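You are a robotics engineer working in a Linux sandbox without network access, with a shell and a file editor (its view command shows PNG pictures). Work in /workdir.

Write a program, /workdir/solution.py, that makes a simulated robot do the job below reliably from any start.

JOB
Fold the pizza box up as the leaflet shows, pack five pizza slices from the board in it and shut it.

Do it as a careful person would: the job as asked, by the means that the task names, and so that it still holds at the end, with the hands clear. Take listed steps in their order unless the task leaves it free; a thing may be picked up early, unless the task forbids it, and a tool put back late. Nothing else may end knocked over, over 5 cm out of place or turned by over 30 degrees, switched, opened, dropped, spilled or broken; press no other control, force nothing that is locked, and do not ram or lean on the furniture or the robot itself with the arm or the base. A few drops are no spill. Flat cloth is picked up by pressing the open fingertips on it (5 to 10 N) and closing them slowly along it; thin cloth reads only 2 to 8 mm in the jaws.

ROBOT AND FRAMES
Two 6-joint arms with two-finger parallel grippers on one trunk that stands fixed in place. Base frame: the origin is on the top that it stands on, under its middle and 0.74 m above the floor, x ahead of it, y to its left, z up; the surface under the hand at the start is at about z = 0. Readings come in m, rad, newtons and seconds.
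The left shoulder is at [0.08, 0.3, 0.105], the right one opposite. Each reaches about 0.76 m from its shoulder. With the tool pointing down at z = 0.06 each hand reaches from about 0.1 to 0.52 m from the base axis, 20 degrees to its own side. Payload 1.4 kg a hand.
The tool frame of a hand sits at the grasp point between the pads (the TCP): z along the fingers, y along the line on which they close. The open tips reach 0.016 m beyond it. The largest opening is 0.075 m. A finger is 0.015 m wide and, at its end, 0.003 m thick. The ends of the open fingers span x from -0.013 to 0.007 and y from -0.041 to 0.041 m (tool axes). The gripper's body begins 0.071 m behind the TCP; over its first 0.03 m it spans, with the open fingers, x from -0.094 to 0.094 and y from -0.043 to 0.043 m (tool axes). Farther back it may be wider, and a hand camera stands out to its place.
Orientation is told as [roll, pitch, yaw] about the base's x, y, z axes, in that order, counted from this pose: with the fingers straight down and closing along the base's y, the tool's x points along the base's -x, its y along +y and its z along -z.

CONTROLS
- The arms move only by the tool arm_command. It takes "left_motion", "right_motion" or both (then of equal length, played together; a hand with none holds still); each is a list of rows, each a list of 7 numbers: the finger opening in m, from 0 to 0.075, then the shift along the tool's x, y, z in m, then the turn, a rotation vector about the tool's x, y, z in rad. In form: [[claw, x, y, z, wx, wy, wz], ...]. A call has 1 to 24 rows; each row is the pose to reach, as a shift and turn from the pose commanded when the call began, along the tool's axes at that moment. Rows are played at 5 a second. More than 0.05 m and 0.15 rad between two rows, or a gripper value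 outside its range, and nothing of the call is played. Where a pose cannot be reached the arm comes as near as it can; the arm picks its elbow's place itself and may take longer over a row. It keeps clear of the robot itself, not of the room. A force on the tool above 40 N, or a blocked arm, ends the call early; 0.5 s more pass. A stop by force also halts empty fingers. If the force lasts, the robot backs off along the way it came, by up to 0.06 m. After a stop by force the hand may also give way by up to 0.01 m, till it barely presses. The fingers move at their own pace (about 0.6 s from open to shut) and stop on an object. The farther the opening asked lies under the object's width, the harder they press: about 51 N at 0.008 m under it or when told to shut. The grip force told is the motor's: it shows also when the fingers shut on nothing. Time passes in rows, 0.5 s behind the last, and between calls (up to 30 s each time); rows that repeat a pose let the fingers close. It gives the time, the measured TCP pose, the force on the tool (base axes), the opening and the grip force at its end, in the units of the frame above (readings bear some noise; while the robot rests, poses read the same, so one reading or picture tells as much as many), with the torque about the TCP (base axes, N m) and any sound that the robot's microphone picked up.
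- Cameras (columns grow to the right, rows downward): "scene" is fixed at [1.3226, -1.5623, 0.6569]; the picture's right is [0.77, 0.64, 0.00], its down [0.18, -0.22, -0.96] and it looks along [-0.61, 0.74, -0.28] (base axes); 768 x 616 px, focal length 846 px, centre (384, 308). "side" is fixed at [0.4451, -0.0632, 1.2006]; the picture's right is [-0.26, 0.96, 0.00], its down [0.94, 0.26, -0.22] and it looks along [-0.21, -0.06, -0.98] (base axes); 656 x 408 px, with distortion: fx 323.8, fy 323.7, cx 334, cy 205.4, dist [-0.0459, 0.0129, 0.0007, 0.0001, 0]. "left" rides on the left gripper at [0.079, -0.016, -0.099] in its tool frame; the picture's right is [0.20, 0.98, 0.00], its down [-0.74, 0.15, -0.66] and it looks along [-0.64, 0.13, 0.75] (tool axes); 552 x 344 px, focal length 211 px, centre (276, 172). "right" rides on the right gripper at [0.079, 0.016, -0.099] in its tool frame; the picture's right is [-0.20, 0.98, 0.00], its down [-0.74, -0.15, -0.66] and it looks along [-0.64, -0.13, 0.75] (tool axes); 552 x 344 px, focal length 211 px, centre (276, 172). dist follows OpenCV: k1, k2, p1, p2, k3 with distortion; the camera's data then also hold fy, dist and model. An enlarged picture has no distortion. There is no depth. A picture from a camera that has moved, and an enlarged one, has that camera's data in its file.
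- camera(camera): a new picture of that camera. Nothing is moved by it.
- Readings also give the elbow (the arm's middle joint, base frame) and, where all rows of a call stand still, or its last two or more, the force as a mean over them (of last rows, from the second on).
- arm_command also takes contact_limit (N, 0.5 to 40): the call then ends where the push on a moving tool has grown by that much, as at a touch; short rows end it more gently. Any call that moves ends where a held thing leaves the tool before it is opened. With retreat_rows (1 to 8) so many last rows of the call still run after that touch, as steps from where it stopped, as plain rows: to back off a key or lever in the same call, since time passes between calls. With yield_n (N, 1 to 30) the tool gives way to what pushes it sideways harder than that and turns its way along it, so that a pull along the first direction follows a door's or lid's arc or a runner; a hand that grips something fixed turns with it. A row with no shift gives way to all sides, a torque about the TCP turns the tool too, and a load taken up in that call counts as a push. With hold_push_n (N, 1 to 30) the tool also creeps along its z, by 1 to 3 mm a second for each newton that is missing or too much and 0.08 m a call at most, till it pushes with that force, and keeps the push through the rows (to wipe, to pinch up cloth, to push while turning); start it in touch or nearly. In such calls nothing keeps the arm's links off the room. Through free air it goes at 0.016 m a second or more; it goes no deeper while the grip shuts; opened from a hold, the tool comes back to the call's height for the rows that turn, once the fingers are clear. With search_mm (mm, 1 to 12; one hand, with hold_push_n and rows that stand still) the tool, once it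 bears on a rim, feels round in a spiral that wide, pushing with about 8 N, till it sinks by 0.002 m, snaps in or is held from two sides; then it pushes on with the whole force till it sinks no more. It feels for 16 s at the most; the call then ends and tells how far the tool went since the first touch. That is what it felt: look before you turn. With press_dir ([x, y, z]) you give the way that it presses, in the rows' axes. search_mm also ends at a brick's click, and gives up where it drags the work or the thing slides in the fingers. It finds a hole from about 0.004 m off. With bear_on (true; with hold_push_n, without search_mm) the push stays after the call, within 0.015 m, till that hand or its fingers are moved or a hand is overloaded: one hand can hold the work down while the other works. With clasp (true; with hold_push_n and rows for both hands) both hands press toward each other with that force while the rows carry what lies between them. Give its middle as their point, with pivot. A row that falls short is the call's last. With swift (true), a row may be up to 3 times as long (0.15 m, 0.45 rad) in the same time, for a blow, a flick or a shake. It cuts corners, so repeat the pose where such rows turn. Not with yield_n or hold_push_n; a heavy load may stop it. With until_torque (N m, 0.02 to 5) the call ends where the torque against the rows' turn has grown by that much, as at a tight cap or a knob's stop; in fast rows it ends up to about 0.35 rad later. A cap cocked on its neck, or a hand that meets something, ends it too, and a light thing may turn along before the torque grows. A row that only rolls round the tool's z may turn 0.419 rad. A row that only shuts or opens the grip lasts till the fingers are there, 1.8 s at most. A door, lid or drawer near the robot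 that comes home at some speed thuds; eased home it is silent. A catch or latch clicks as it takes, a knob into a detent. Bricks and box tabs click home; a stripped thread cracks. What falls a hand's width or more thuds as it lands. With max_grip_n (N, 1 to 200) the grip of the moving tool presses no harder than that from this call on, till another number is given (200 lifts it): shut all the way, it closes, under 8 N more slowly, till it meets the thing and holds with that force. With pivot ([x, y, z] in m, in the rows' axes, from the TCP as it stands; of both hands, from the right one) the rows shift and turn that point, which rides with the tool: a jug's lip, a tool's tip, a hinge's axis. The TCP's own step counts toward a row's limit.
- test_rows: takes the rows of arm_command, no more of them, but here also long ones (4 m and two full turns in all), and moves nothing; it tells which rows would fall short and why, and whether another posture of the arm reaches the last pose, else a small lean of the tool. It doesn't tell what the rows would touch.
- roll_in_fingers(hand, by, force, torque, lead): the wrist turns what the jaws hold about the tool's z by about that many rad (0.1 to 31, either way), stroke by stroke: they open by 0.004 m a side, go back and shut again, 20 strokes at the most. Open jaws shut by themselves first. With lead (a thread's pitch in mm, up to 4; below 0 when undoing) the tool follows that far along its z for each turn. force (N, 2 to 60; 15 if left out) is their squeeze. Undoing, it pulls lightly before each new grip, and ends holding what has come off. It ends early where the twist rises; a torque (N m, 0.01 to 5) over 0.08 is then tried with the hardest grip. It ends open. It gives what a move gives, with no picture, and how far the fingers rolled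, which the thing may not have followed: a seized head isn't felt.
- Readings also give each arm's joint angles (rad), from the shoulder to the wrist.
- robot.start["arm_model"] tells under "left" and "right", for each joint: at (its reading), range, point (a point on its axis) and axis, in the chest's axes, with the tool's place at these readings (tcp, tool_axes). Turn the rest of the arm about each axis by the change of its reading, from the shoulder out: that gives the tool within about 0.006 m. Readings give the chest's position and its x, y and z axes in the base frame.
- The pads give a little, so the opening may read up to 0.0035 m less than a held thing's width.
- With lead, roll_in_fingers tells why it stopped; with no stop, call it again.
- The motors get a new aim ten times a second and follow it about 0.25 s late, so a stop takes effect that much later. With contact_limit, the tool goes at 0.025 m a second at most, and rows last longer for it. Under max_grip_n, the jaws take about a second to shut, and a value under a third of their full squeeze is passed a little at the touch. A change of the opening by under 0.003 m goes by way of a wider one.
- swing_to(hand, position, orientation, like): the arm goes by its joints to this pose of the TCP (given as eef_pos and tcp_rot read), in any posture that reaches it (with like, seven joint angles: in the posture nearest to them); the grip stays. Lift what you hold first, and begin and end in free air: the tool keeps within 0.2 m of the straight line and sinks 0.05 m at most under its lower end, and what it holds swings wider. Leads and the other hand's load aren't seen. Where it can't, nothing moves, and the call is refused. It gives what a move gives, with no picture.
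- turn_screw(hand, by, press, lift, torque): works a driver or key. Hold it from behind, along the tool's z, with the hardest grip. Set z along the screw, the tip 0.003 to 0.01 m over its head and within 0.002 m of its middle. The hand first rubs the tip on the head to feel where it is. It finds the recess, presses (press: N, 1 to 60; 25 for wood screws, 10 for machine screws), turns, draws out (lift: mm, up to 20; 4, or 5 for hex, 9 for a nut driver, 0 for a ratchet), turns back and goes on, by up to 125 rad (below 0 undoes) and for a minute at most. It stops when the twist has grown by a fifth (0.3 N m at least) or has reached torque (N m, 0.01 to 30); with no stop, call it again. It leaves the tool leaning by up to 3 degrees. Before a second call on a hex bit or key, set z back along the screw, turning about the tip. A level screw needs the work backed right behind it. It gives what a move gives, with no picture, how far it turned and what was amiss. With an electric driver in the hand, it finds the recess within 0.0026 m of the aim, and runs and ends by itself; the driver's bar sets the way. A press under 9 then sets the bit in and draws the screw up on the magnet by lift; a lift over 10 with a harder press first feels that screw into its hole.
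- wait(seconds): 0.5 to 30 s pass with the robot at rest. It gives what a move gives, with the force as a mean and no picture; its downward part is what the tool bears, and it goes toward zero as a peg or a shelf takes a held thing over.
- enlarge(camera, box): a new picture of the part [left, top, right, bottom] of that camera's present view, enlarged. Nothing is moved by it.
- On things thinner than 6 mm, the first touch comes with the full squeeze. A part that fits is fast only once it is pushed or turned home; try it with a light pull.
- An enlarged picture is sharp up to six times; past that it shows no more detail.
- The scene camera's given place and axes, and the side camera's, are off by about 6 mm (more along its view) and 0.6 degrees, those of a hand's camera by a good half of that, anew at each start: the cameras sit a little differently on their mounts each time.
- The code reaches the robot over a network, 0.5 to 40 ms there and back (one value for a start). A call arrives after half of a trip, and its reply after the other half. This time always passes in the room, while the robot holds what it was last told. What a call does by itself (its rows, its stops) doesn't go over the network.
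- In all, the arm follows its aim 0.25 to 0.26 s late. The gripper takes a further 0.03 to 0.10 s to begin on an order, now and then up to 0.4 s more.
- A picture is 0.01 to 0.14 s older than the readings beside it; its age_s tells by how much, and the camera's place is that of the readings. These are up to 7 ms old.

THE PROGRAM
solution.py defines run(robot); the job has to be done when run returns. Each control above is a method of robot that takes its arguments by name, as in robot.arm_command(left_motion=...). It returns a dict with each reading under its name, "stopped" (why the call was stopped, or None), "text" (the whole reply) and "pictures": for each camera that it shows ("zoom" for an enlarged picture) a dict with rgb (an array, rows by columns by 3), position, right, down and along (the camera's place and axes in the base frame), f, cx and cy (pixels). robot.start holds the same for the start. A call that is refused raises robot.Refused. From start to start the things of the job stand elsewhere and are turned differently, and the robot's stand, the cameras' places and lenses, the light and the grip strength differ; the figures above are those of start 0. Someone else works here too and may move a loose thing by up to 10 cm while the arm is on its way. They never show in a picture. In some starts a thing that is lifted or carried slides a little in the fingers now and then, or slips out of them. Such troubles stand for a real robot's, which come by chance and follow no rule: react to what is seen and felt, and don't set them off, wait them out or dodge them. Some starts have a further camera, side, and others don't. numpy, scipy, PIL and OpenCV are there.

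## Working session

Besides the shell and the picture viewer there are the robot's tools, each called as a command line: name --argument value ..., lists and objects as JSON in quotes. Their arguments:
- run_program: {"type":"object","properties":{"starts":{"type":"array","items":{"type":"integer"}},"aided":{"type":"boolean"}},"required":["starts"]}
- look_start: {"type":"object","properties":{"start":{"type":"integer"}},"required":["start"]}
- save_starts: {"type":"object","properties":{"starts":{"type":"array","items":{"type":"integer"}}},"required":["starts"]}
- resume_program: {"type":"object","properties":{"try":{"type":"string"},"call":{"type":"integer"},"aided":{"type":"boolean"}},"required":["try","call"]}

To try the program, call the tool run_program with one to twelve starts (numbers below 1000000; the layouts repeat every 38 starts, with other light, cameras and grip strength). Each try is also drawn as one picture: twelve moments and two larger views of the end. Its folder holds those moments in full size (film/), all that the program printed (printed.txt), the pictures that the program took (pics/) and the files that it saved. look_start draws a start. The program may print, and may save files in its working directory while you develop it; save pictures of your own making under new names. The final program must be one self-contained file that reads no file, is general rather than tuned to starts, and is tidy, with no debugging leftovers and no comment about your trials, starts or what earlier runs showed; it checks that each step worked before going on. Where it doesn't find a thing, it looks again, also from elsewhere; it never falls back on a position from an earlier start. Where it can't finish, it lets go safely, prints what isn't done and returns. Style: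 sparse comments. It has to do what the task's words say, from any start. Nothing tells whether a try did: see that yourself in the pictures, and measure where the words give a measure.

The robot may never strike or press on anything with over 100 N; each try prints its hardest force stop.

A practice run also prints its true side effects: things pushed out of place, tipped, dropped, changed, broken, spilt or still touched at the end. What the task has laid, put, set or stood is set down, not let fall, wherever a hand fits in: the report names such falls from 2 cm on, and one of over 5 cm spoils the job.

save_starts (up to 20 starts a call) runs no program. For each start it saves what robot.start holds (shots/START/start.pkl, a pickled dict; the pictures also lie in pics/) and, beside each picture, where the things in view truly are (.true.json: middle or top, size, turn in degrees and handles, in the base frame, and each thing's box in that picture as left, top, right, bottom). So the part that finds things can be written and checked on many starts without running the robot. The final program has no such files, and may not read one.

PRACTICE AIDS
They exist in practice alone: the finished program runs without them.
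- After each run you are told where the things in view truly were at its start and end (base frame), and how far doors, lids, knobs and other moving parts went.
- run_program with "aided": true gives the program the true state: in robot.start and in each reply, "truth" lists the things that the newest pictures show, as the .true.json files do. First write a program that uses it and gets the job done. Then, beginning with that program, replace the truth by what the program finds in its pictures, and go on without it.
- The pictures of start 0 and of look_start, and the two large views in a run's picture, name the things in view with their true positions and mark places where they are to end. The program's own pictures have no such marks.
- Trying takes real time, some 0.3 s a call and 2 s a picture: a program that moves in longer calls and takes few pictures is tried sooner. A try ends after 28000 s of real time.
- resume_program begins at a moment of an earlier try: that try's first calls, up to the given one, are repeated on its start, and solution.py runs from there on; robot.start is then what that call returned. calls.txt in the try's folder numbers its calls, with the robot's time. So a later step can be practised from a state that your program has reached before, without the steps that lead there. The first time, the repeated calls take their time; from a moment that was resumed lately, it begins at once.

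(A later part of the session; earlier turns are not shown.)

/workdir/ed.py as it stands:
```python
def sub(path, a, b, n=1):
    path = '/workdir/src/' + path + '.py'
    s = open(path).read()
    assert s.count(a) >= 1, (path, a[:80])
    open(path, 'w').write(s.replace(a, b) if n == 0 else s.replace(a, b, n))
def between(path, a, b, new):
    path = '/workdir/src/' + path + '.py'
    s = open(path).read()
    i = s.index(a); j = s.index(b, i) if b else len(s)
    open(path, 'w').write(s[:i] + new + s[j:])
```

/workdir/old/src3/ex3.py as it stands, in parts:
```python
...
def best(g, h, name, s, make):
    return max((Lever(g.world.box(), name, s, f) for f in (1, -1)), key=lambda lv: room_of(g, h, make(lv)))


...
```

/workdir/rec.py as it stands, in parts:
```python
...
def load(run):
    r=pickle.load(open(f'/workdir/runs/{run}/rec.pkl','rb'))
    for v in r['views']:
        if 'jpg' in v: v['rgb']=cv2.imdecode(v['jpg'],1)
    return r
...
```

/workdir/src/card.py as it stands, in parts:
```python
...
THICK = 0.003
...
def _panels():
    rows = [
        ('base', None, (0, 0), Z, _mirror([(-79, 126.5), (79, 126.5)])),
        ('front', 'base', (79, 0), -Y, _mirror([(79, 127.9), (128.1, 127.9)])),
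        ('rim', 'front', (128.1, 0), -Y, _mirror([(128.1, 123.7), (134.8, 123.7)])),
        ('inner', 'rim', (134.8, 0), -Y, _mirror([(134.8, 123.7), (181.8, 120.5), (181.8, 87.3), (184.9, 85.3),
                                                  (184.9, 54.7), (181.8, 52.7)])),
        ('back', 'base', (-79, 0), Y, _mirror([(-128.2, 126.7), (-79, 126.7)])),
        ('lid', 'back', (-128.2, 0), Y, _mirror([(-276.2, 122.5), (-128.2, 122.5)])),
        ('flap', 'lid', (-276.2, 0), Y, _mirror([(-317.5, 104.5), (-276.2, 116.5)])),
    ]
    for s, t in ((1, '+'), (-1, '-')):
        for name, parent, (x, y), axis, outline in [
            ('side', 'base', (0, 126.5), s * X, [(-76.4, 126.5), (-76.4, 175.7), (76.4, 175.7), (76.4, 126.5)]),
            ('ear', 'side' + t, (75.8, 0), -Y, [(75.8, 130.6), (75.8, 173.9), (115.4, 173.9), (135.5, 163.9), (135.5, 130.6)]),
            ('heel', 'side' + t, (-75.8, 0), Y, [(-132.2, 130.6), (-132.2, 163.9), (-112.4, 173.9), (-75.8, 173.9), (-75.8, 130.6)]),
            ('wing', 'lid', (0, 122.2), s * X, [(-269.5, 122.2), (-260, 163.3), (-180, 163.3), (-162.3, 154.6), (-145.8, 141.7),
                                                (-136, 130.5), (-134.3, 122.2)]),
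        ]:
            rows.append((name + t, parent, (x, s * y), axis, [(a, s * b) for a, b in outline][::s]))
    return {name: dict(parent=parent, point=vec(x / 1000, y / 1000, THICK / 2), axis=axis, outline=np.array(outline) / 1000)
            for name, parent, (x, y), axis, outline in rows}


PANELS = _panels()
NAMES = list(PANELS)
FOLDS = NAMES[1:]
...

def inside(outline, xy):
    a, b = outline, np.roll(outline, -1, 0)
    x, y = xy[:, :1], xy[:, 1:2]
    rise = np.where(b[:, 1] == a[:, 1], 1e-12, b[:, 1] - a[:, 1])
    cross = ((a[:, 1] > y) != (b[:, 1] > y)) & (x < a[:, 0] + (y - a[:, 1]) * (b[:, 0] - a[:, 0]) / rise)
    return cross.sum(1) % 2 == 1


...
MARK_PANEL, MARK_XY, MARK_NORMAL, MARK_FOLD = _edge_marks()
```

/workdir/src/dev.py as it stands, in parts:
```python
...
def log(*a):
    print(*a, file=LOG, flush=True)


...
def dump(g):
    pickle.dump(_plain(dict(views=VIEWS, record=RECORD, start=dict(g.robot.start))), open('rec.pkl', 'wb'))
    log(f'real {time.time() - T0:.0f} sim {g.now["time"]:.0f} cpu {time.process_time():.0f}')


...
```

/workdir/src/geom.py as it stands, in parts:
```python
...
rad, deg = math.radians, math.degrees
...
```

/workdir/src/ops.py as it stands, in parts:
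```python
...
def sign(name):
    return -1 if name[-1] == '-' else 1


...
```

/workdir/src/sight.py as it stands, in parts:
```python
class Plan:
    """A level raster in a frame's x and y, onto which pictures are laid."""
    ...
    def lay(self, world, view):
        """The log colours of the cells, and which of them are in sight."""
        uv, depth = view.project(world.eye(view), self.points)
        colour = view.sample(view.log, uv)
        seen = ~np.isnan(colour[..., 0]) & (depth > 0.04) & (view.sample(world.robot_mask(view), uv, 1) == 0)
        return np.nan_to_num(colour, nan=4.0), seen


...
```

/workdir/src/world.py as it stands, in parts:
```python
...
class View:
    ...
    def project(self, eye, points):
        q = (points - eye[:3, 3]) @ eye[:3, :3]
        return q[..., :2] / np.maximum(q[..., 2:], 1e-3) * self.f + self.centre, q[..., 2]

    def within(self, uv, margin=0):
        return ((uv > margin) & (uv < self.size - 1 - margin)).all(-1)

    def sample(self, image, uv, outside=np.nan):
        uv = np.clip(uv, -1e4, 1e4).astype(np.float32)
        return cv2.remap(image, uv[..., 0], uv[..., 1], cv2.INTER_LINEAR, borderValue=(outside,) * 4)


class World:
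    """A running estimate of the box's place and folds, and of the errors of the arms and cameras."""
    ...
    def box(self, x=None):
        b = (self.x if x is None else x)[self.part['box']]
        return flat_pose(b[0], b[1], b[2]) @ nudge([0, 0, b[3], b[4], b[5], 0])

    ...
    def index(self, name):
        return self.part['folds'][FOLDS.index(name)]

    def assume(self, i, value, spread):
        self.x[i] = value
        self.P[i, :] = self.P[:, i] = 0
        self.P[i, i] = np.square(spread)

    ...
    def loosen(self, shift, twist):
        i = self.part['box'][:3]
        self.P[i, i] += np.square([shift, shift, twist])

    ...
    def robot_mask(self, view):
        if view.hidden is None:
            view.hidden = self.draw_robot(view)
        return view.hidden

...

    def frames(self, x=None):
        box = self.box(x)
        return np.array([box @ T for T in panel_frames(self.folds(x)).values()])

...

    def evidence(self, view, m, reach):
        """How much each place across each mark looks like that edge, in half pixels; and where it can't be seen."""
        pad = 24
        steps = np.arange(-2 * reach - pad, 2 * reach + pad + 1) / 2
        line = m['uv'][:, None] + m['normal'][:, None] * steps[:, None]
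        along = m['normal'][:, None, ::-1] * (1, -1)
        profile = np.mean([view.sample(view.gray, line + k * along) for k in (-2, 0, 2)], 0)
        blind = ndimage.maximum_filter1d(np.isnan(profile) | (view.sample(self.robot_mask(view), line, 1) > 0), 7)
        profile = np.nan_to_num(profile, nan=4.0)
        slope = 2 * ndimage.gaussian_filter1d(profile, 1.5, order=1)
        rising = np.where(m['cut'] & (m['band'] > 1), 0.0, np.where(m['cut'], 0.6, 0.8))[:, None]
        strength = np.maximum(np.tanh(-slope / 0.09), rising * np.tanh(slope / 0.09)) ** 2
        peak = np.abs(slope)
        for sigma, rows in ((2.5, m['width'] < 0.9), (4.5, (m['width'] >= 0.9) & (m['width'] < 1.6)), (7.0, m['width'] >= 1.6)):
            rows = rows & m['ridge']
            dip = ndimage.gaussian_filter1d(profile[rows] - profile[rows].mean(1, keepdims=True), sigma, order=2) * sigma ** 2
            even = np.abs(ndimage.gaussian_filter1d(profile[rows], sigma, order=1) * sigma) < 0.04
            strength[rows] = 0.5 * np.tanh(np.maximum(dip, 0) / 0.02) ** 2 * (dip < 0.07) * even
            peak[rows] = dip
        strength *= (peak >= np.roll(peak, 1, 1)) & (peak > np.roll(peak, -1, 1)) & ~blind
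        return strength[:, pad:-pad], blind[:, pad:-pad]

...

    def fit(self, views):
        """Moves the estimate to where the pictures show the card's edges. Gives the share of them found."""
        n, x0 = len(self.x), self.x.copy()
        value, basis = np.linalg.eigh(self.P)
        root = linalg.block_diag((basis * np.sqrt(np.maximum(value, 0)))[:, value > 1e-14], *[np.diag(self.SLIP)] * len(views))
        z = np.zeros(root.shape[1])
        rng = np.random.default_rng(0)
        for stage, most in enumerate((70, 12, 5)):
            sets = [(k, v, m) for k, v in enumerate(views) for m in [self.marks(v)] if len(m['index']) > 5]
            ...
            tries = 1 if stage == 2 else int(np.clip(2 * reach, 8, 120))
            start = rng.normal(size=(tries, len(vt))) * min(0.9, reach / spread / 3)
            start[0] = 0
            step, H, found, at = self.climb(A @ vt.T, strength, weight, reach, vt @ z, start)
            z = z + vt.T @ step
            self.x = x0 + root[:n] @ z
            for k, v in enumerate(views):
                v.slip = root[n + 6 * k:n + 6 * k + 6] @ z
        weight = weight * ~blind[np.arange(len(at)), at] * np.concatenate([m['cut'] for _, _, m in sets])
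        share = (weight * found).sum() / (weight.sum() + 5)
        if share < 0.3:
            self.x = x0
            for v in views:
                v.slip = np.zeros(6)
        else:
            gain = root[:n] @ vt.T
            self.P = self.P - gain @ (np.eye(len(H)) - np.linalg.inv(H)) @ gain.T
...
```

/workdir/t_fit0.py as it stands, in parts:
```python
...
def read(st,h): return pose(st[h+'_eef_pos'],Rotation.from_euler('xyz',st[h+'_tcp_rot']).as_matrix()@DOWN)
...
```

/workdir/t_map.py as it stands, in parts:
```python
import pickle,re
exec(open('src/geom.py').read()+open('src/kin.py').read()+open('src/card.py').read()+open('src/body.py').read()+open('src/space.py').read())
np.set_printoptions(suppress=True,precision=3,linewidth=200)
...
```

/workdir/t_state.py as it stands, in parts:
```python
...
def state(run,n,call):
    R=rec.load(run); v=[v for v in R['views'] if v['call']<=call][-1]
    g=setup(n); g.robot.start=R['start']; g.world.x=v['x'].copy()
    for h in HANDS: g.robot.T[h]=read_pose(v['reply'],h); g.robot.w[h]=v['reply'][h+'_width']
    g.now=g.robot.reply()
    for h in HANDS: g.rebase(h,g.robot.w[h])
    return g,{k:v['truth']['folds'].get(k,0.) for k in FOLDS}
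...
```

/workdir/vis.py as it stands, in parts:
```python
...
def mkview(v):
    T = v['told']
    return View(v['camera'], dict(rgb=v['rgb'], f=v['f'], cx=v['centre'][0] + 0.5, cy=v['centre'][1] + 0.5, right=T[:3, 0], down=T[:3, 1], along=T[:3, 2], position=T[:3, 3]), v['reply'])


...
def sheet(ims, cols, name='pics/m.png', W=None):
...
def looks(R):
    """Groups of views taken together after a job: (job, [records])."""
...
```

View /workdir/pics/m.png

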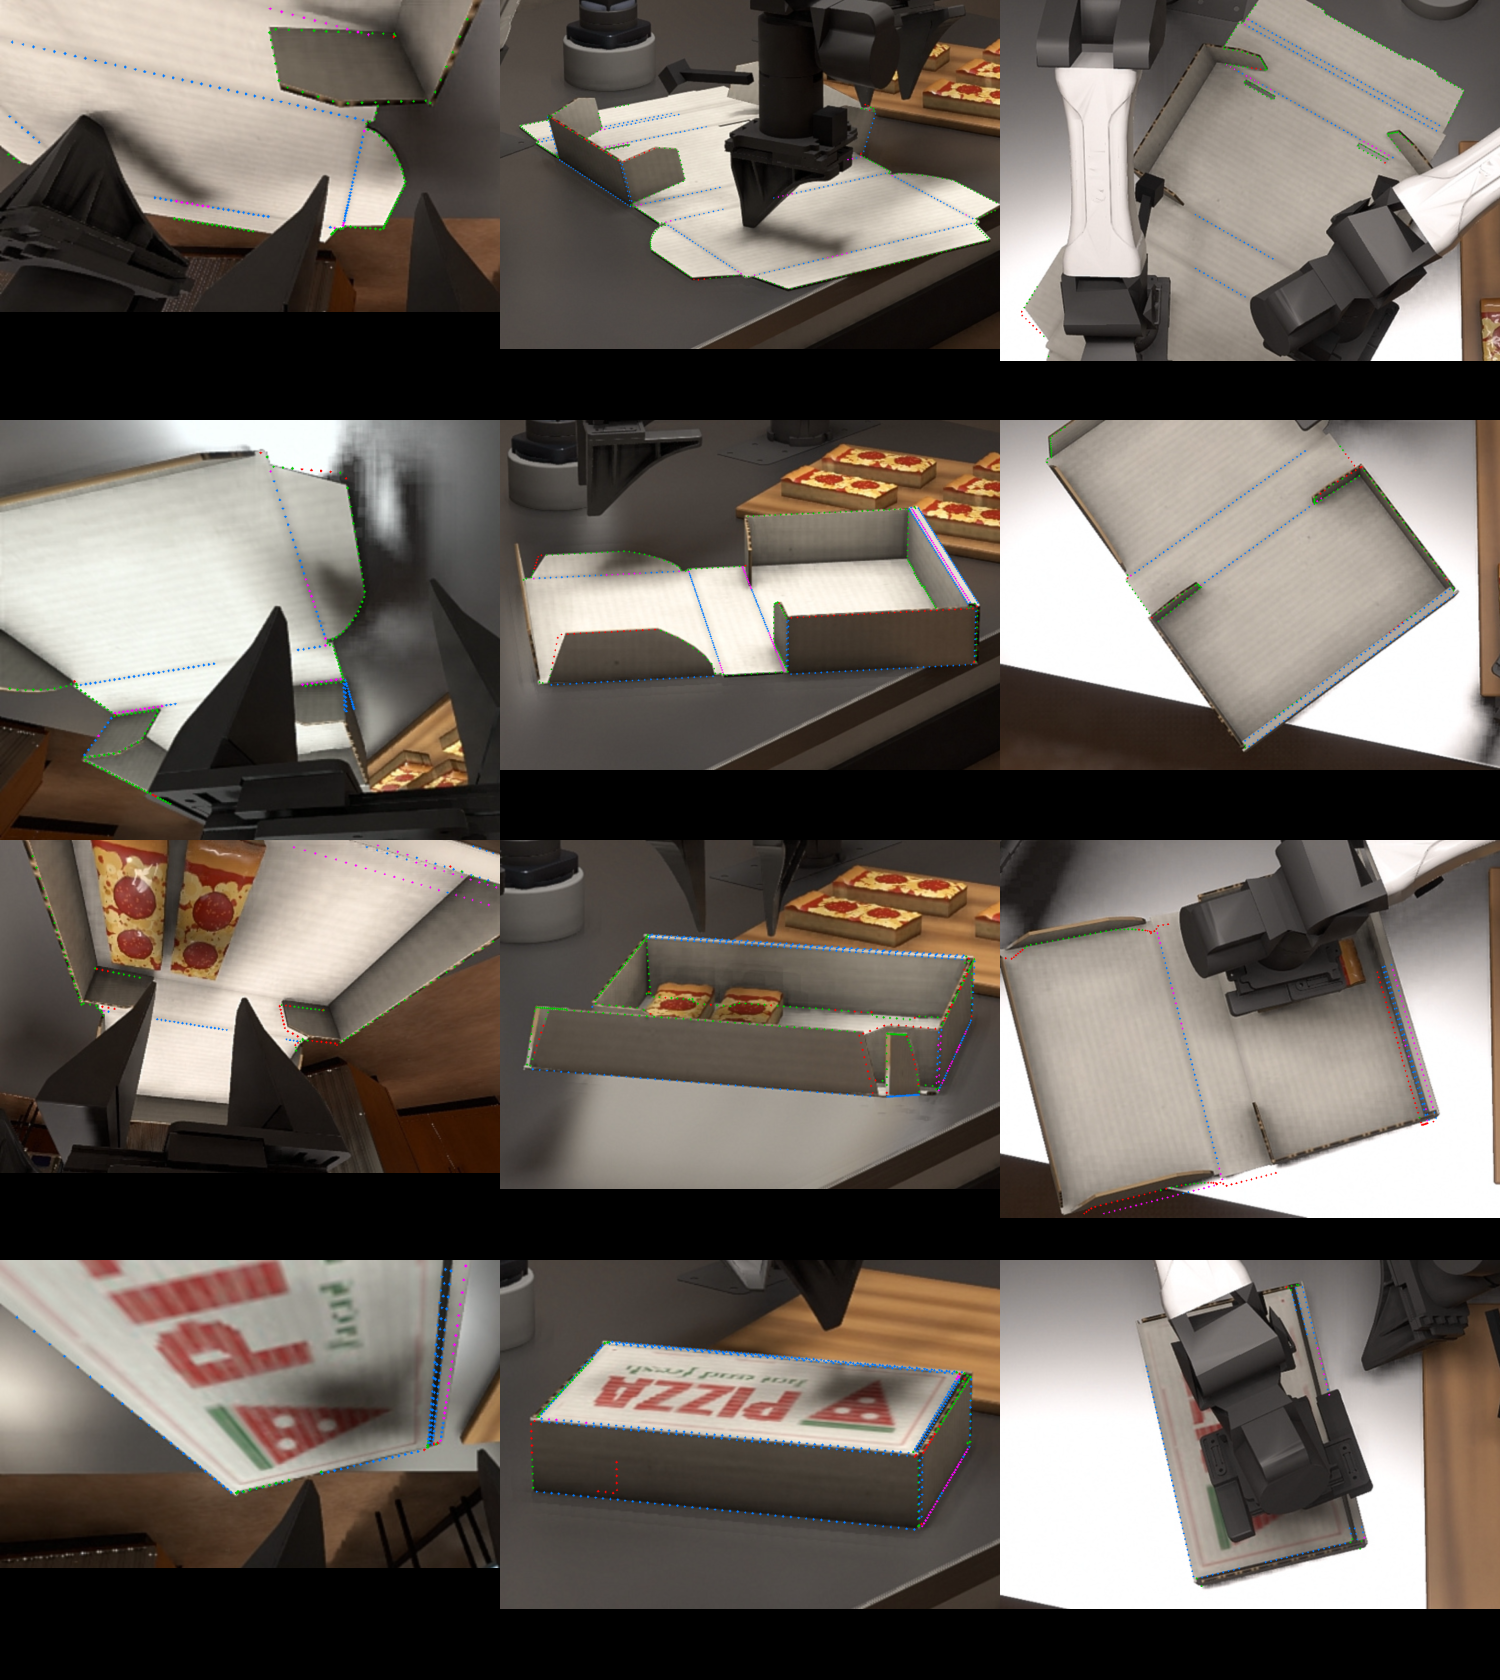

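```bash
cd /workdir; cat > t_r2.py <<'EOF'
from vis import *
ims=[]
for run in sys.argv[1:]:
    R=rec.load(run); w=World(R['start']); L=looks(R); best=[]
    for job,g in L[:16]:
        v=g[-1]; w.x,w.P=g[0]['x'].copy(),g[0]['P'].copy(); w.loosen(0.008,0.04)
        for k in FOLDS: w.assume(w.index(k),rad(v['truth']['folds'].get(k,0)),0)
        view=mkview(v); 
        plan=Plan(w.box(),(-0.34,-0.18),(-0.12,0.18),0.004,0.003)
        best.append((plan.lay(w,view)[1].mean(),job,g))
    _,job,g=max(best,key=lambda b:b[0]); v=g[-1]; w.x,w.P=g[0]['x'].copy(),g[0]['P'].copy(); w.loosen(0.008,0.04)
    for k in FOLDS: w.assume(w.index(k),rad(v['truth']['folds'].get(k,0)),0)
    view=mkview(v); print(w.fit([view]))
    plan=Plan(w.box(),(-0.34,-0.18),(-0.12,0.18),0.0005,0.003)
    c,s=plan.lay(w,view); im=np.clip(np.exp(c)-12,0,255).astype(np.uint8).copy()
    for p in MARK_XY:
        q=(p-plan.low)/plan.cell; cv2.circle(im,(int(q[1]+.5),int(q[0]+.5)),1,(255,0,0),-1)
    ims.append(im)
sheet(ims,2,W=721)
EOF
python3 t_r2.py 045_start39 045_start52 045_start49 045_start90
```

```text
0.5088338418170447
0.6216196499324772
0.688872659307776
0.3758471092811583
```

View /workdir/pics/m.png

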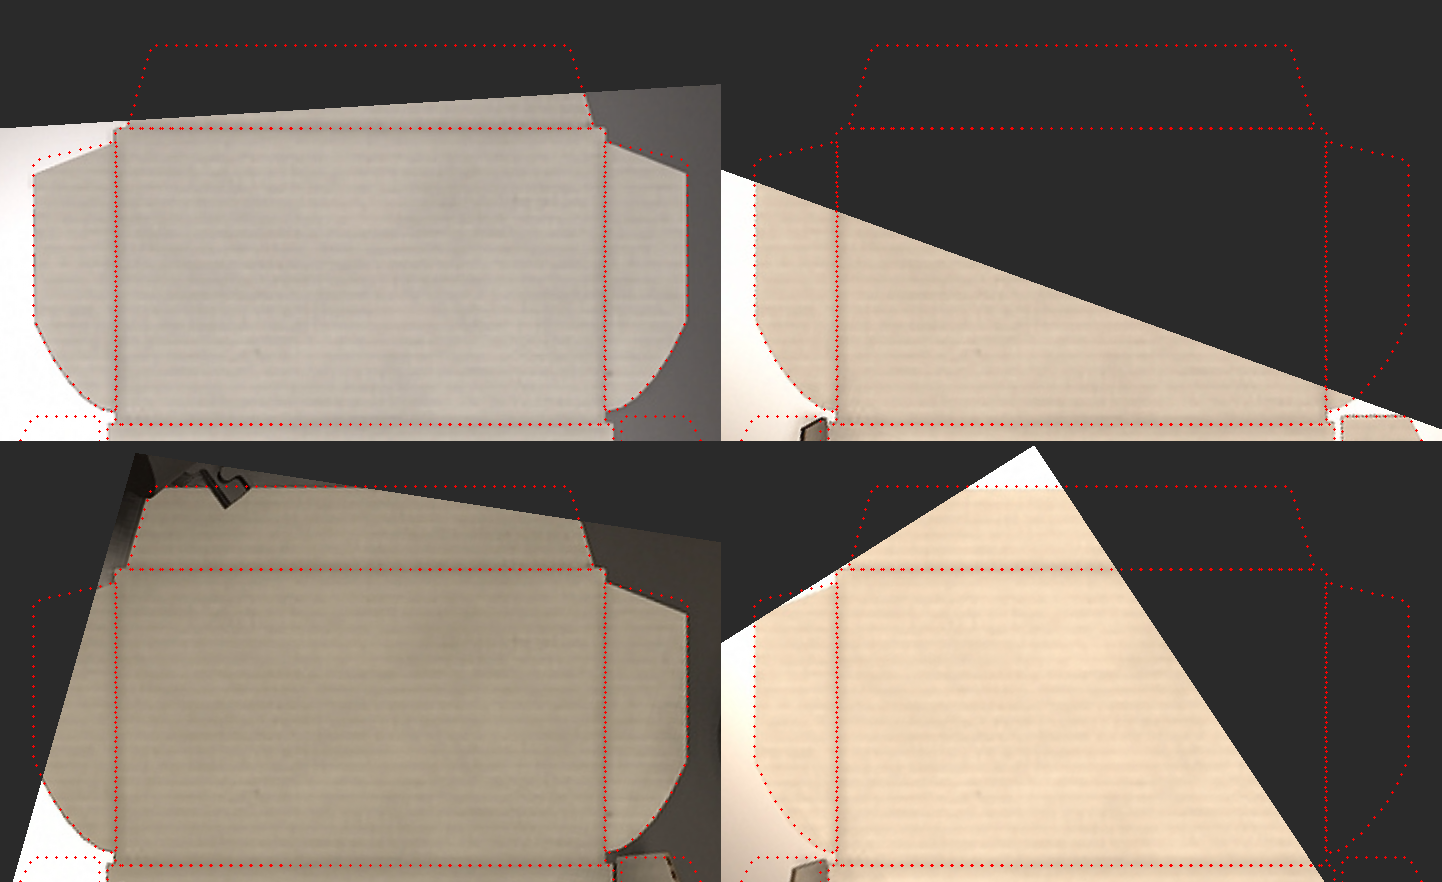

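```bash
cd /workdir; mkdir -p old/v046 && cp src/*.py old/v046/; cat ed.py; python3 - <<'EOF'
from ed import *
sub('src/card.py','(-260, 163.3)','(-253.5, 163.3)')
sub('src/card.py','[(-317.5, 104.5), (-276.2, 116.5)]','[(-317, 105.5), (-276.2, 117.5)]')
EOF
grep -n "panel_frames\|\.frames(\|\.marks(" src/*.py fake.py | grep -v "chain.frames"; cat src/space.py | head -60
```

```text
def sub(path, a, b, n=1):
    path = '/workdir/src/' + path + '.py'
    s = open(path).read()
    assert s.count(a) >= 1, (path, a[:80])
    open(path, 'w').write(s.replace(a, b) if n == 0 else s.replace(a, b, n))
def between(path, a, b, new):
    path = '/workdir/src/' + path + '.py'
    s = open(path).read()
    i = s.index(a); j = s.index(b, i) if b else len(s)
    open(path, 'w').write(s[:i] + new + s[j:])
src/card.py:41:def panel_frames(folds):
src/dbg.py:7:    m = w.marks(view)
src/kin.py:46:        return self.frames(q)[-1] @ self.home
src/kin.py:49:        F = self.frames(q)
src/ops.py:18:    return panel_frames({name: rad(a) for name, a in angles.items()})
src/plan.py:324:        points = np.vstack([apply(T, np.insert(MARK_XY[MARK_PANEL == i][::4], 2, 0, 1)) for i, T in enumerate(panel_frames(folds).values())])
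src/space.py:60:            for name, T in panel_frames(folds).items() if name not in without]
src/space.py:64:    return [name for name, T in panel_frames(folds).items() if apply(T, np.insert(PANELS[name]['outline'], 2, 0, 1))[:, 2].max() < 0.008]
src/world.py:182:        return np.array([box @ T for T in panel_frames(self.folds(x)).values()])
src/world.py:187:        eye, frames = self.eye(view, x), self.frames(x)
src/world.py:251:        frames, eye = self.frames(), self.eye(view)
src/world.py:259:                J[:, i] = ((pixels(self.frames(x), eye) if i in shape else pixels(frames, self.eye(view, x))) - now) / 1e-5
src/world.py:272:            sets = [(k, v, m) for k, v in enumerate(views) for m in [self.marks(v)] if len(m['index']) > 5]


# The gripper as balls (x, y, z, radius in tool axes): one closed finger, and the body.
FINGER_BALLS = np.array([(x, y, z, r) for xs, y, z, r in [
    ((1,), 1.5, 12, 4), ((2, -12), 3, 2, 5), ((2, -11, -24), 4, -10, 5.5), ((0, -18, -37), 7, -24, 8), ((-3, -28, -55), 10, -38, 11),
    ((-5, -42, -80), 12, -50, 12)] for x in xs]) / 1000
BODY_BALLS = np.array([(x, y, -65, 12) for x in (-83, -57, -31, -4) for y in (-36, -12, 12, 36)]
                      + [(-53, 0, z, 44) for z in (-110, -150, -190)] + [(x, 0, -110, 27) for x in (10, 42, 74)]) / 1000
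FINGERS = 2 * len(FINGER_BALLS)
HAND_BALLS = np.vstack([FINGER_BALLS, FINGER_BALLS * (1, -1, 1, 1), BODY_BALLS])
SPREAD = np.outer(np.sign(HAND_BALLS[:, 1]) * (np.arange(len(HAND_BALLS)) < FINGERS), (0, 0.5, 0, 0))


def carried(Ts, balls):
    centres = apply(Ts, balls[..., :3])
    return np.concatenate([centres, np.broadcast_to(balls[..., 3:], centres.shape[:-1] + (1,))], -1)


def string_of_balls(capsules, counts, extra=0.0):
    return np.concatenate([np.concatenate([a + (b - a) * s, np.full(a.shape[:-1] + (1,), r + extra)], -1)[..., None, :]
                           for (a, b, r), n in zip(capsules, counts) for s in np.linspace(0, 1, n)], -2)


def hand_balls(Ts, jaw):
    return carried(Ts, HAND_BALLS + np.asarray(jaw)[..., None, None] * SPREAD)


def arm_balls(chain, qs, jaw):
    """Fingers, gripper body and arm, for a stack of postures."""
    arm = string_of_balls(arm_capsules(chain, qs)[2:], (6, 2, 5, 2, 2), 0.006)
    return np.concatenate([hand_balls(chain.forward(qs), jaw), arm[..., 1:, :]], -2)


class Space:
    """Things to keep clear of: slabs (frame, low corner, high corner) and balls."""

    def __init__(self, slabs=(), balls=None):
        self.slabs = list(slabs)
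        balls = np.zeros((0, 4)) if balls is None else balls.reshape(-1, 4)
        self.trees = [(r, spatial.cKDTree(balls[balls[:, 3] == r, :3])) for r in np.unique(balls[:, 3])]

    def clearance(self, balls):
        """The free distance around each ball."""
        centre = balls[..., :3]
        free = np.ones(centre.shape[:-1])
        for T, low, high in self.slabs:
            p = (centre - T[:3, 3]) @ T[:3, :3]
            free = np.minimum(free, np.linalg.norm(np.maximum(np.maximum(low - p, p - high), 0), axis=-1))
        for r, tree in self.trees:
            free = np.minimum(free, tree.query(centre, distance_upper_bound=r + 0.12)[0] - r)
        return free - balls[..., 3]


TABLE_SLAB = (np.eye(4), vec(-2, -2, -1), vec(2, 2, 0))
POST_BALLS = string_of_balls(POST, (2, 16), 0.003)


def card_slabs(box, folds, without=()):
    return [(box @ T, vec(*PANELS[name]['outline'].min(0), 0), vec(*PANELS[name]['outline'].max(0), THICK))
            for name, T in panel_frames(folds).items() if name not in without]Traceback (most recent call last):
  File "<stdin>", line 2, in <module>
  File "/workdir/ed.py", line 3, in sub
    s = open(path).read()
        ~~~~^^^^^^
FileNotFoundError: [Errno 2] No such file or directory: '/workdir/src/src/card.py.py'
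```

```bash
cd /workdir; python3 - <<'EOF'
from ed import *
sub('card','(-260, 163.3)','(-253.5, 163.3)')
sub('card','[(-317.5, 104.5), (-276.2, 116.5)]','[(-317, 105.5), (-276.2, 117.5)]')
between('card','def panel_frames','def inside','''def _swing(panel):
    S = np.zeros((4, 4))
    S[:3, :3] = np.cross(np.eye(3), panel['axis'])
    S[:3, 3] = -S[:3, :3] @ panel['point']
    return S


SWINGS = {name: _swing(PANELS[name]) for name in FOLDS}


def panel_frames(folds):
    """Where each panel's flat coordinates lie in the box frame, for these fold angles (rad; single or in stacks)."""
    out = {'base': np.eye(4)}
    for name, S in SWINGS.items():
        a = np.asarray(folds.get(name, 0.0))[..., None, None]
        out[name] = out[PANELS[name]['parent']] @ (np.eye(4) + np.sin(a) * S + (1 - np.cos(a)) * (S @ S))
    return out


def branch(*names):
    """These panels and all that hang on them."""
    out = list(names)
    for name in FOLDS:
        if PANELS[name]['parent'] in out and name not in out:
            out.append(name)
    return out


''')
between('world','    def frames(self, x=None):','    def evidence','''    def frames(self, x=None, angles=None):
        folds = self.folds(x) if angles is None else dict(zip(FOLDS, angles.T))
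        return self.box(x) @ np.stack(np.broadcast_arrays(*panel_frames(folds).values()), -3)

    def marks(self, view, known=NAMES, angles=None, shown=None):
        """The edge points that this view should show of the known panels, for each case of fold angles."""
        angles = self.x[self.part['folds']][None] if angles is None else angles
        eye, frames = self.eye(view), self.frames(angles=angles)
        local = np.einsum('cpji,cpj->cpi', frames[..., :3, :3], eye[:3, 3] - frames[..., :3, 3])
        solid = np.isin(NAMES, known)
        shown = solid[MARK_PANEL] & solid[MARK_FOLD + 1] & (True if shown is None else shown)
        case, index = np.nonzero(np.tile(shown, (len(angles), 1)))
        panel, fold = MARK_PANEL[index], MARK_FOLD[index]
        upper, angle, cut = local[case, panel, 2] > THICK / 2, angles[case, fold], fold < 0
        ridge, valley = (~cut & upper & (panel == fold + 1) & bent for bent in (angle < 0.2, (angle > 0.6) & (angle < 2)))
        inset = valley * THICK / 2 * np.tan(np.minimum(angle, 2) / 2)
        place = np.column_stack([MARK_XY[index] - MARK_NORMAL[index] * inset[:, None], upper * THICK])
        ray = local[case, panel] - place
        ray /= np.linalg.norm(ray, axis=1, keepdims=True)
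        T = frames[case, panel]
        points = np.einsum('nij,nj->ni', T[:, :3, :3], place) + T[:, :3, 3]
        uv, depth = view.project(eye, points)
        keep = (cut | ridge | valley | (~upper & (angle > 0.9))) & (np.abs(ray[:, 2]) > 0.1) & (depth > 0.03) & view.within(uv, -20)
        for i in np.nonzero(solid)[0]:
            k = np.nonzero(keep & (panel != i))[0]
            p = np.einsum('nji,nj->ni', frames[case[k], i, :3, :3], points[k] - frames[case[k], i, :3, 3])
            a, b = p[:, 2] - THICK / 2, local[case[k], i, 2] - THICK / 2
            through = np.nonzero(a * b < 0)[0]
            s = (a[through] / (a - b)[through])[:, None]
            keep[k[through[inside(PANELS[NAMES[i]]['outline'], p[through, :2] * (1 - s) + local[case[k[through]], i, :2] * s)]]] = False
        index, points, uv, T = index[keep], points[keep], uv[keep], T[keep]
        out = np.einsum('nij,nj->ni', T[:, :3, :2], MARK_NORMAL[index])
        along = view.project(eye, points + 0.001 * np.cross(T[:, :3, 2], out))[0] - uv
        scale = np.linalg.norm(along, axis=1) + 1e-9
        normal = along[:, ::-1] * (1, -1) / scale[:, None]
        width = ((view.project(eye, points + 0.001 * out)[0] - uv) * normal).sum(1)
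        band = (ray[keep, :2] * MARK_NORMAL[index]).sum(1) * THICK * view.f / depth[keep]
        return dict(case=case[keep], index=index, place=place[keep], uv=uv, normal=normal * np.sign(width)[:, None], width=np.abs(width),
                    weight=np.minimum(1, scale), ridge=ridge[keep], cut=cut[keep], band=band)

''')
sub('world','def fit(self, views):','def fit(self, views, known=NAMES):')
sub('world','for m in [self.marks(v)]','for m in [self.marks(v, known)]')
sub('world',"np.concatenate([m['cut'] for _, _, m in sets])","np.concatenate([~m['ridge'] for _, _, m in sets])")
EOF
cat > t_d.py <<'EOF'
"""Fits each look to the truth and stores the fitted state."""
from vis import *
out=[]
for run in sys.argv[2:]:
    R=rec.load(run); w=World(R['start']); t=time.time()
    for i,(job,g) in enumerate(looks(R)):
        w.x,w.P=g[0]['x'].copy(),g[0]['P'].copy(); w.loosen(0.008,0.04)
        seen=set().union(*[v['truth']['seen'] for v in g]); T=g[-1]['truth']['folds']
        for k in FOLDS: w.assume(w.index(k),rad(T.get(k,0)),(0.01 if k in seen else 0.1)*(abs(T.get(k,0))>1))
        vs=[mkview(v) for v in g]; sh=[w.fit([v]) for v in vs]
        out.append(dict(run=run,i=i,job=job,x=w.x.copy(),P=w.P.copy(),slip=[v.slip for v in vs],share=sh,seen=seen))
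    print(run,round(time.time()-t),[round(float(np.mean([o['share'][k] for o in out if o['run']==run])),2) for k in (0,1)],flush=True)
pickle.dump(out,open(sys.argv[1],'wb'))
EOF
export OMP_NUM_THREADS=1; python3 t_d.py fit_a.pkl 045_start39 045_start41 045_start43 045_start52 045_start90; for n in 2 8 9 12 13 15 19 10 18; do echo -n "$n: "; tail -n1 f$n.txt; done
```

```text
045_start39 33 [0.59, 0.55]
045_start41 22 [0.5, 0.57]
045_start43 28 [0.5, 0.62]
045_start52 33 [0.55, 0.66]
045_start90 30 [0.66, 0.59]
2: SNAG no free path [('crack', 'ear+'), ('crack', 'ear-'), ('crack', 'heel+')]
8: SNAG no place for the box [('lock', 'front')]
9: DONE 680 cpu 129
12: DONE 639 cpu 91
13: SNAG no place for the box [('lock', 'front')]
15: DONE 583 cpu 70
19: SNAG no place for the box [('lock', 'front')]
10: raise front l cost 0.3 t=276 cpu 0.5
18: SNAG no place for the box [('pack1', 'slice')]
```

```bash
cd /workdir; cat > t_l.py <<'EOF'
"""Per-mark profiles at true and wrong angles."""
from vis import *
F=pickle.load(open('fit_a.pkl','rb')); D=[]; rng=np.random.default_rng(0)
for run in sorted({f['run'] for f in F}):
    R=rec.load(run); w=World(R['start']); L=looks(R)
    for f in F:
        if f['run']!=run or f['job'][0] not in ('pry','press','flatten','crack','tuck','raise') or min(f['share'][:2])<0.3: continue
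        name=f['job'][1]
        if name not in f['seen'] or name=='lid': continue
        w.x=f['x']; k=FOLDS.index(name); a=w.fold(name)
        wrong=rng.uniform(0,2.0,12); wrong=wrong[np.abs(wrong-a)>0.17][:5]
        rows=np.tile(w.x[w.part['folds']],(1+len(wrong),1)); rows[1:,k]=wrong
        for v,slip in zip(L[f['i']][1],f['slip']):
            view=mkview(v); view.slip=slip
            m=w.marks(view,NAMES,rows,np.isin(MARK_PANEL,[NAMES.index(n) for n in branch(name)])&(MARK_FOLD!=k))
            if not len(m['uv']): continue
            line=m['uv'][:,None]+m['normal'][:,None]*np.arange(-7,7.1,1)[:,None]; along=m['normal'][:,None,::-1]*(1,-1)
            prof=np.stack([view.sample(view.log,line+j*along) for j in (-3,-1.5,0,1.5,3)],1)
            ok=~np.isnan(prof).any((1,2,3))&(view.sample(w.robot_mask(view),line,1)[:,4:11].max(1)==0)&~m['ridge']
            D.append(dict(prof=prof[ok],true=m['case'][ok]==0,cut=m['cut'][ok],band=m['band'][ok],weight=m['weight'][ok],cam=np.full(ok.sum(),['scene','side','left','right'].index(view.camera)),a=rows[m['case'][ok],k]))
pickle.dump({k:np.concatenate([d[k] for d in D]) for k in D[0]},open('prof.pkl','wb'))
EOF
cat > t_l2.py <<'EOF'
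import pickle,numpy as np
from scipy import ndimage
from scipy.stats import rankdata
np.set_printoptions(suppress=True,precision=2,linewidth=200)
D=pickle.load(open('prof.pkl','rb')); P=D['prof']; y=D['true']; print(len(y),y.mean())
def auc(s,m=slice(None)):
    s,t=s[m],y[m]; r=rankdata(s); return (r[t].mean()-(t.sum()+1)/2)/(~t).sum()
def rep(n,s): print(n.ljust(28),np.array([auc(s)]+[auc(s,np.minimum(D['cam'],2)==c) for c in range(3)]))
G=P.mean(3)
d=(G[:,:,2:]-G[:,:,:-2])/2   # centre 6
dc=(P[:,:,2:]-P[:,:,:-2])/2
for r in (0,1,2):
    S=slice(6-r,7+r)
    m=d.mean(1); rep(f'abs r{r}',np.abs(m)[:,S].max(1))
    sd=d.std(1); 
    for k in (1,2): rep(f'abs-{k}sd r{r}',(np.abs(m)-k*sd)[:,S].max(1))
    rep(f'ratio r{r}',(np.abs(m)/(sd+0.01))[:,S].max(1))
    far=np.abs(m[:,[0,1,2,10,11,12]]).mean(1,keepdims=True)
    rep(f'ratio far r{r}',(np.abs(m)/(sd+0.01+far))[:,S].max(1))
    tang=np.abs(G[:,3:]-G[:,:2]).mean(1)[:,1:-1]/4.5
    for e in (0.003,0.01,0.03): rep(f'ratio tang{e} r{r}',(np.abs(m)/(tang+e))[:,S].max(1))
    mc=np.linalg.norm(dc.mean(1),axis=-1)/3**.5; tc=np.linalg.norm(P[:,3:]-P[:,:2],axis=-1).mean(1)[:,1:-1]/4.5/3**.5
    rep(f'col ratio r{r}',(mc/(tc+0.01))[:,S].max(1))
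    pk=(mc>=np.roll(mc,1,1))&(mc>=np.roll(mc,-1,1))
    rep(f'col ratio peak r{r}',(pk*mc/(tc+0.01))[:,S].max(1))
    rep(f'col ratio far r{r}',(mc/(tc+0.01+0.5*np.minimum(mc[:,:3].mean(1,keepdims=True),mc[:,-3:].mean(1,keepdims=True))))[:,S].max(1))
    rep(f'col tanh sign r{r}',(mc*np.where(m<0,1,0.5)/(tc+0.01))[:,S].max(1))
EOF
export OMP_NUM_THREADS=1; python3 t_l.py; python3 t_l2.py
```

```text
74219 0.16436492003395356
abs r0                       [0.93 0.91 0.92 0.95]
abs-1sd r0                   [0.88 0.87 0.86 0.92]
abs-2sd r0                   [0.82 0.81 0.79 0.86]
ratio r0                     [0.91 0.9  0.89 0.93]
ratio far r0                 [0.92 0.9  0.9  0.94]
ratio tang0.003 r0           [0.9  0.89 0.88 0.92]
ratio tang0.01 r0            [0.92 0.9  0.9  0.94]
ratio tang0.03 r0            [0.93 0.91 0.92 0.95]
col ratio r0                 [0.92 0.91 0.9  0.94]
col ratio peak r0            [0.81 0.8  0.77 0.85]
col ratio far r0             [0.92 0.91 0.91 0.95]
col tanh sign r0             [0.93 0.91 0.9  0.95]
abs r1                       [0.91 0.89 0.91 0.94]
abs-1sd r1                   [0.9  0.88 0.89 0.93]
abs-2sd r1                   [0.85 0.83 0.83 0.89]
ratio r1                     [0.9  0.9  0.88 0.92]
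ratio far r1                 [0.91 0.9  0.9  0.94]
ratio tang0.003 r1           [0.9  0.88 0.89 0.93]
ratio tang0.01 r1            [0.91 0.89 0.9  0.94]
ratio tang0.03 r1            [0.91 0.89 0.91 0.94]
col ratio r1                 [0.91 0.89 0.9  0.94]
col ratio peak r1            [0.9  0.87 0.89 0.94]
col ratio far r1             [0.91 0.89 0.9  0.94]
col tanh sign r1             [0.91 0.89 0.9  0.94]
abs r2                       [0.89 0.88 0.89 0.92]
abs-1sd r2                   [0.89 0.88 0.88 0.92]
abs-2sd r2                   [0.86 0.85 0.83 0.88]
ratio r2                     [0.9  0.89 0.86 0.91]
ratio far r2                 [0.91 0.89 0.88 0.93]
ratio tang0.003 r2           [0.89 0.88 0.88 0.92]
ratio tang0.01 r2            [0.9  0.89 0.89 0.93]
ratio tang0.03 r2            [0.91 0.89 0.9  0.93]
col ratio r2                 [0.9  0.89 0.89 0.93]
col ratio peak r2            [0.9  0.88 0.89 0.93]
col ratio far r2             [0.9  0.89 0.89 0.93]
col tanh sign r2             [0.9  0.88 0.89 0.93]
```

```bash
cd /workdir; cat > t_l3.py <<'EOF'
exec(open('t_l2.py').read().split('for r in')[0])
m=d.mean(1); tang=np.abs((G[:,3:]-G[:,:2]).mean(1))[:,1:-1]/4.5
r=(np.abs(m)/(tang+0.02))[:,5:8]*(0.7,1,0.7); s=np.log(r.max(1)+1e-3); rep('s',s)
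edges=np.arange(-3,3.1,0.5)
for name,sel in dict(all=s==s,scene=D['cam']==0,side=D['cam']==1,hand=D['cam']>1,fall=m[:,6]<0,rise=m[:,6]>0,band=D['cut']&(D['band']>1.5),crease=~D['cut']).items():
    base=sel if name not in('fall','rise') else s==s
    a=np.histogram(s[sel&y],edges)[0]/(y&base).sum(); b=np.histogram(s[sel&~y],edges)[0]/(~y&base).sum(); print(name.ljust(7),np.log((a+1e-4)/(b+1e-4)))
print(edges+0.25)
EOF
python3 t_l3.py
```

```text
74219 0.16436492003395356
s                            [0.92 0.9  0.91 0.95]
all     [-4.73 -5.47 -5.07 -3.98 -3.15 -1.92 -0.91  0.12  1.02  1.51  2.01  2.15]
scene   [-4.87 -5.24 -5.46 -4.03 -3.29 -1.9  -0.8   0.12  0.87  1.3   1.7   1.73]
side    [-6.22 -6.76 -4.21 -3.56 -2.54 -1.67 -0.56 -0.13  0.89  1.45  2.07  2.34]
hand    [-4.42 -5.6  -4.95 -4.04 -3.19 -1.98 -1.08  0.19  1.19  1.78  2.52  3.24]
fall    [-4.02 -5.31 -4.71 -3.67 -2.98 -1.65 -0.68  0.46  1.33  1.83  2.19  2.34]
rise    [-5.31 -5.14 -5.18 -4.18 -3.27 -2.15 -1.16 -0.32  0.59  0.97  1.48  1.21]
band    [-5.   -6.89 -5.57 -4.55 -4.04 -2.42 -0.81  0.51  1.86  2.36  2.76  2.71]
crease  [-4.9  -6.31 -7.32 -7.79 -7.8  -6.84 -6.56 -1.91 -0.7   0.44  2.68  3.47]
[-2.75 -2.25 -1.75 -1.25 -0.75 -0.25  0.25  0.75  1.25  1.75  2.25  2.75  3.25]
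```

```bash
cd /workdir; cat > t_l4.py <<'EOF'
from vis import *
import glob,os
rows=collections.defaultdict(list)
for run in sorted(glob.glob('runs/04[345]*')):
    if not os.path.exists(run+'/rec.pkl'): continue
    R=pickle.load(open(run+'/rec.pkl','rb'))
    if not R['views'] or 'job' not in R['views'][0]: continue
    try: L=looks(R)
    except Exception as e: continue
    for job,g in L:
        T=g[-1]['truth']['folds']; seen=set().union(*[v['truth']['seen'] for v in g])
        if job[1] in('inner','front'): rows[job].append(tuple(round(T[k]) for k in('front','rim','inner')))
        if job[1]=='lid' or job[0]=='pack0': rows[job].append(tuple(round(T[k]) if k in seen else None for k in('back','lid','flap')))
for k,v in rows.items(): print(k,sorted(v,key=str))
EOF
python3 t_l4.py | sed 's/, /,/g'; grep -n "leaves" src/ops.py
```

```text
('pry','inner') [(0,0,0),(0,0,0),(0,0,0),(0,0,0),(0,0,0),(0,1,25),(0,11,-1),(0,11,0),(0,12,0),(0,12,1),(0,15,1),(0,15,3),(0,15,4),(0,16,0),(0,16,0),(0,16,0),(0,16,0),(0,16,0),(0,16,1),(0,16,1),(0,16,1),(0,16,2),(0,16,2),(0,17,0),(0,17,1),(0,17,3),(0,18,0),(0,18,1),(0,18,1),(0,18,1),(0,2,14),(0,2,17),(0,22,1),(0,24,1),(0,26,1),(0,27,1),(0,28,2),(0,28,8),(0,29,1),(0,29,1),(0,29,1),(0,30,1),(0,30,1),(0,30,2),(0,30,2)]
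('raise','front') [(0,28,4),(0,30,2),(0,32,4),(0,4,33),(1,26,2),(1,30,4),(1,31,2),(1,31,4),(1,35,2),(1,37,2),(1,5,37),(1,5,38),(1,5,41),(12,17,3),(12,3,18),(13,17,3),(13,27,3),(14,27,3),(14,67,3),(17,19,4),(17,20,4),(17,28,2),(18,23,4),(19,19,4),(19,27,3),(20,22,4),(21,31,3),(23,4,19),(24,56,3),(24,56,3),(26,32,3),(27,31,3),(28,29,2),(29,56,3),(3,28,9),(30,22,3),(30,24,2),(30,25,2),(30,28,3),(30,31,3),(31,21,3),(31,32,3),(32,19,4),(32,21,3),(32,30,3),(33,22,3),(34,27,2),(34,28,3),(34,4,19),(35,20,6),(35,21,6),(36,22,4),(36,31,4),(38,92,5),(5,29,2),(6,28,9),(7,28,9),(7,29,2),(8,28,9),(8,29,3),(8,29,3)]
('lock','front') [(0,32,4),(0,32,4),(0,5,41),(0,5,41),(1,26,9),(1,27,9),(13,84,4),(19,36,60),(23,80,5),(29,70,7),(4,29,2),(4,29,2),(51,44,3),(52,32,72),(52,43,68),(52,45,12),(52,45,8),(7,21,4),(8,21,4),(85,87,13),(87,-3,8),(89,84,95),(89,84,95),(89,88,91),(89,88,92),(89,89,90),(89,89,90),(90,74,106),(90,75,106),(90,80,99),(90,80,99),(90,81,98),(90,82,97),(90,82,97),(90,82,97),(90,82,97),(90,83,16),(91,85,12)]
('raise','lid') [(0,0,None),(0,None,65),(0,None,None),(0,None,None),(0,None,None),(0,None,None),(0,None,None),(0,None,None),(11,-1,66),(11,-1,None),(13,-1,66),(17,None,None),(18,-1,None),(19,None,83),(19,None,None),(20,0,None),(20,0,None),(20,None,86),(21,-1,None),(21,None,82),(21,None,83),(21,None,None),(21,None,None)]
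('pack0','slice') [(0,None,None),(13,None,None),(18,None,None),(19,-1,77),(20,None,None),(20,None,None),(21,None,60),(21,None,None),(None,22,74)]
('shut','lid') [(0,None,None),(0,None,None),(0,None,None),(13,None,None),(25,48,98),(30,17,79),(30,18,83),(30,31,84),(35,51,78),(54,45,83),(62,32,84),(69,59,84),(None,16,60),(None,20,74),(None,40,66),(None,43,60),(None,44,66),(None,44,66),(None,46,66),(None,7,65),(None,89,90),(None,91,88),(None,91,89),(None,92,88),(None,None,None),(None,None,None),(None,None,None)]
38:    def __init__(self, *steps, feel=None, aside=(), pinches=False, leaves=None, till=None, again=(), **options):
39:        self.steps, self.feel, self.aside, self.leaves, self.options = steps, feel, aside, leaves or {}, options
125:                    leaves={name: sprung(most - 14)}),
147:                    c.step(inside - 0.008, 0, OPEN, lift=c.width + 0.012), leaves={name: sprung(top)}),
170:               Move(*map(at, span(now, top, 8)), rest=OPT.get('dwell', 6), leaves={name: top}),
171:               Move(*map(at, span(top, rest, 8)[1:]), at(rest, 0.025), at(rest, 0.025), at(rest, 0.025, 0.04), leaves={name: rest}),
202:               Move(*squeeze[1:], rest=7, leaves={name: top}),
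204:                    sweep(62, 0.036, wall + 0.008), pace=0.018, leaves={name: sprung(top)}),
234:                    step(swung(-10) + 0.04 * X + 0.04 * Z), pace=0.02, leaves={'front': 35}),
330:               Move(*map(at, span(first, top, 6)[1:]), rest=6, leaves=lid_angles(top)),
331:               Move(*map(at, span(top, rest, 8)[1:]), at(rest, 0.036), at(rest, 0.036), at(rest, 0.036, 0.05), leaves={'back': rest, 'lid': 0}),
359:               Move(*map(pushing, span(first, max(first, 120), 6)), pace=0.018, leaves=lid_angles(120)),
366:               Move(pushing(180, 0, 0.06), leaves=lid_angles(180)),
```

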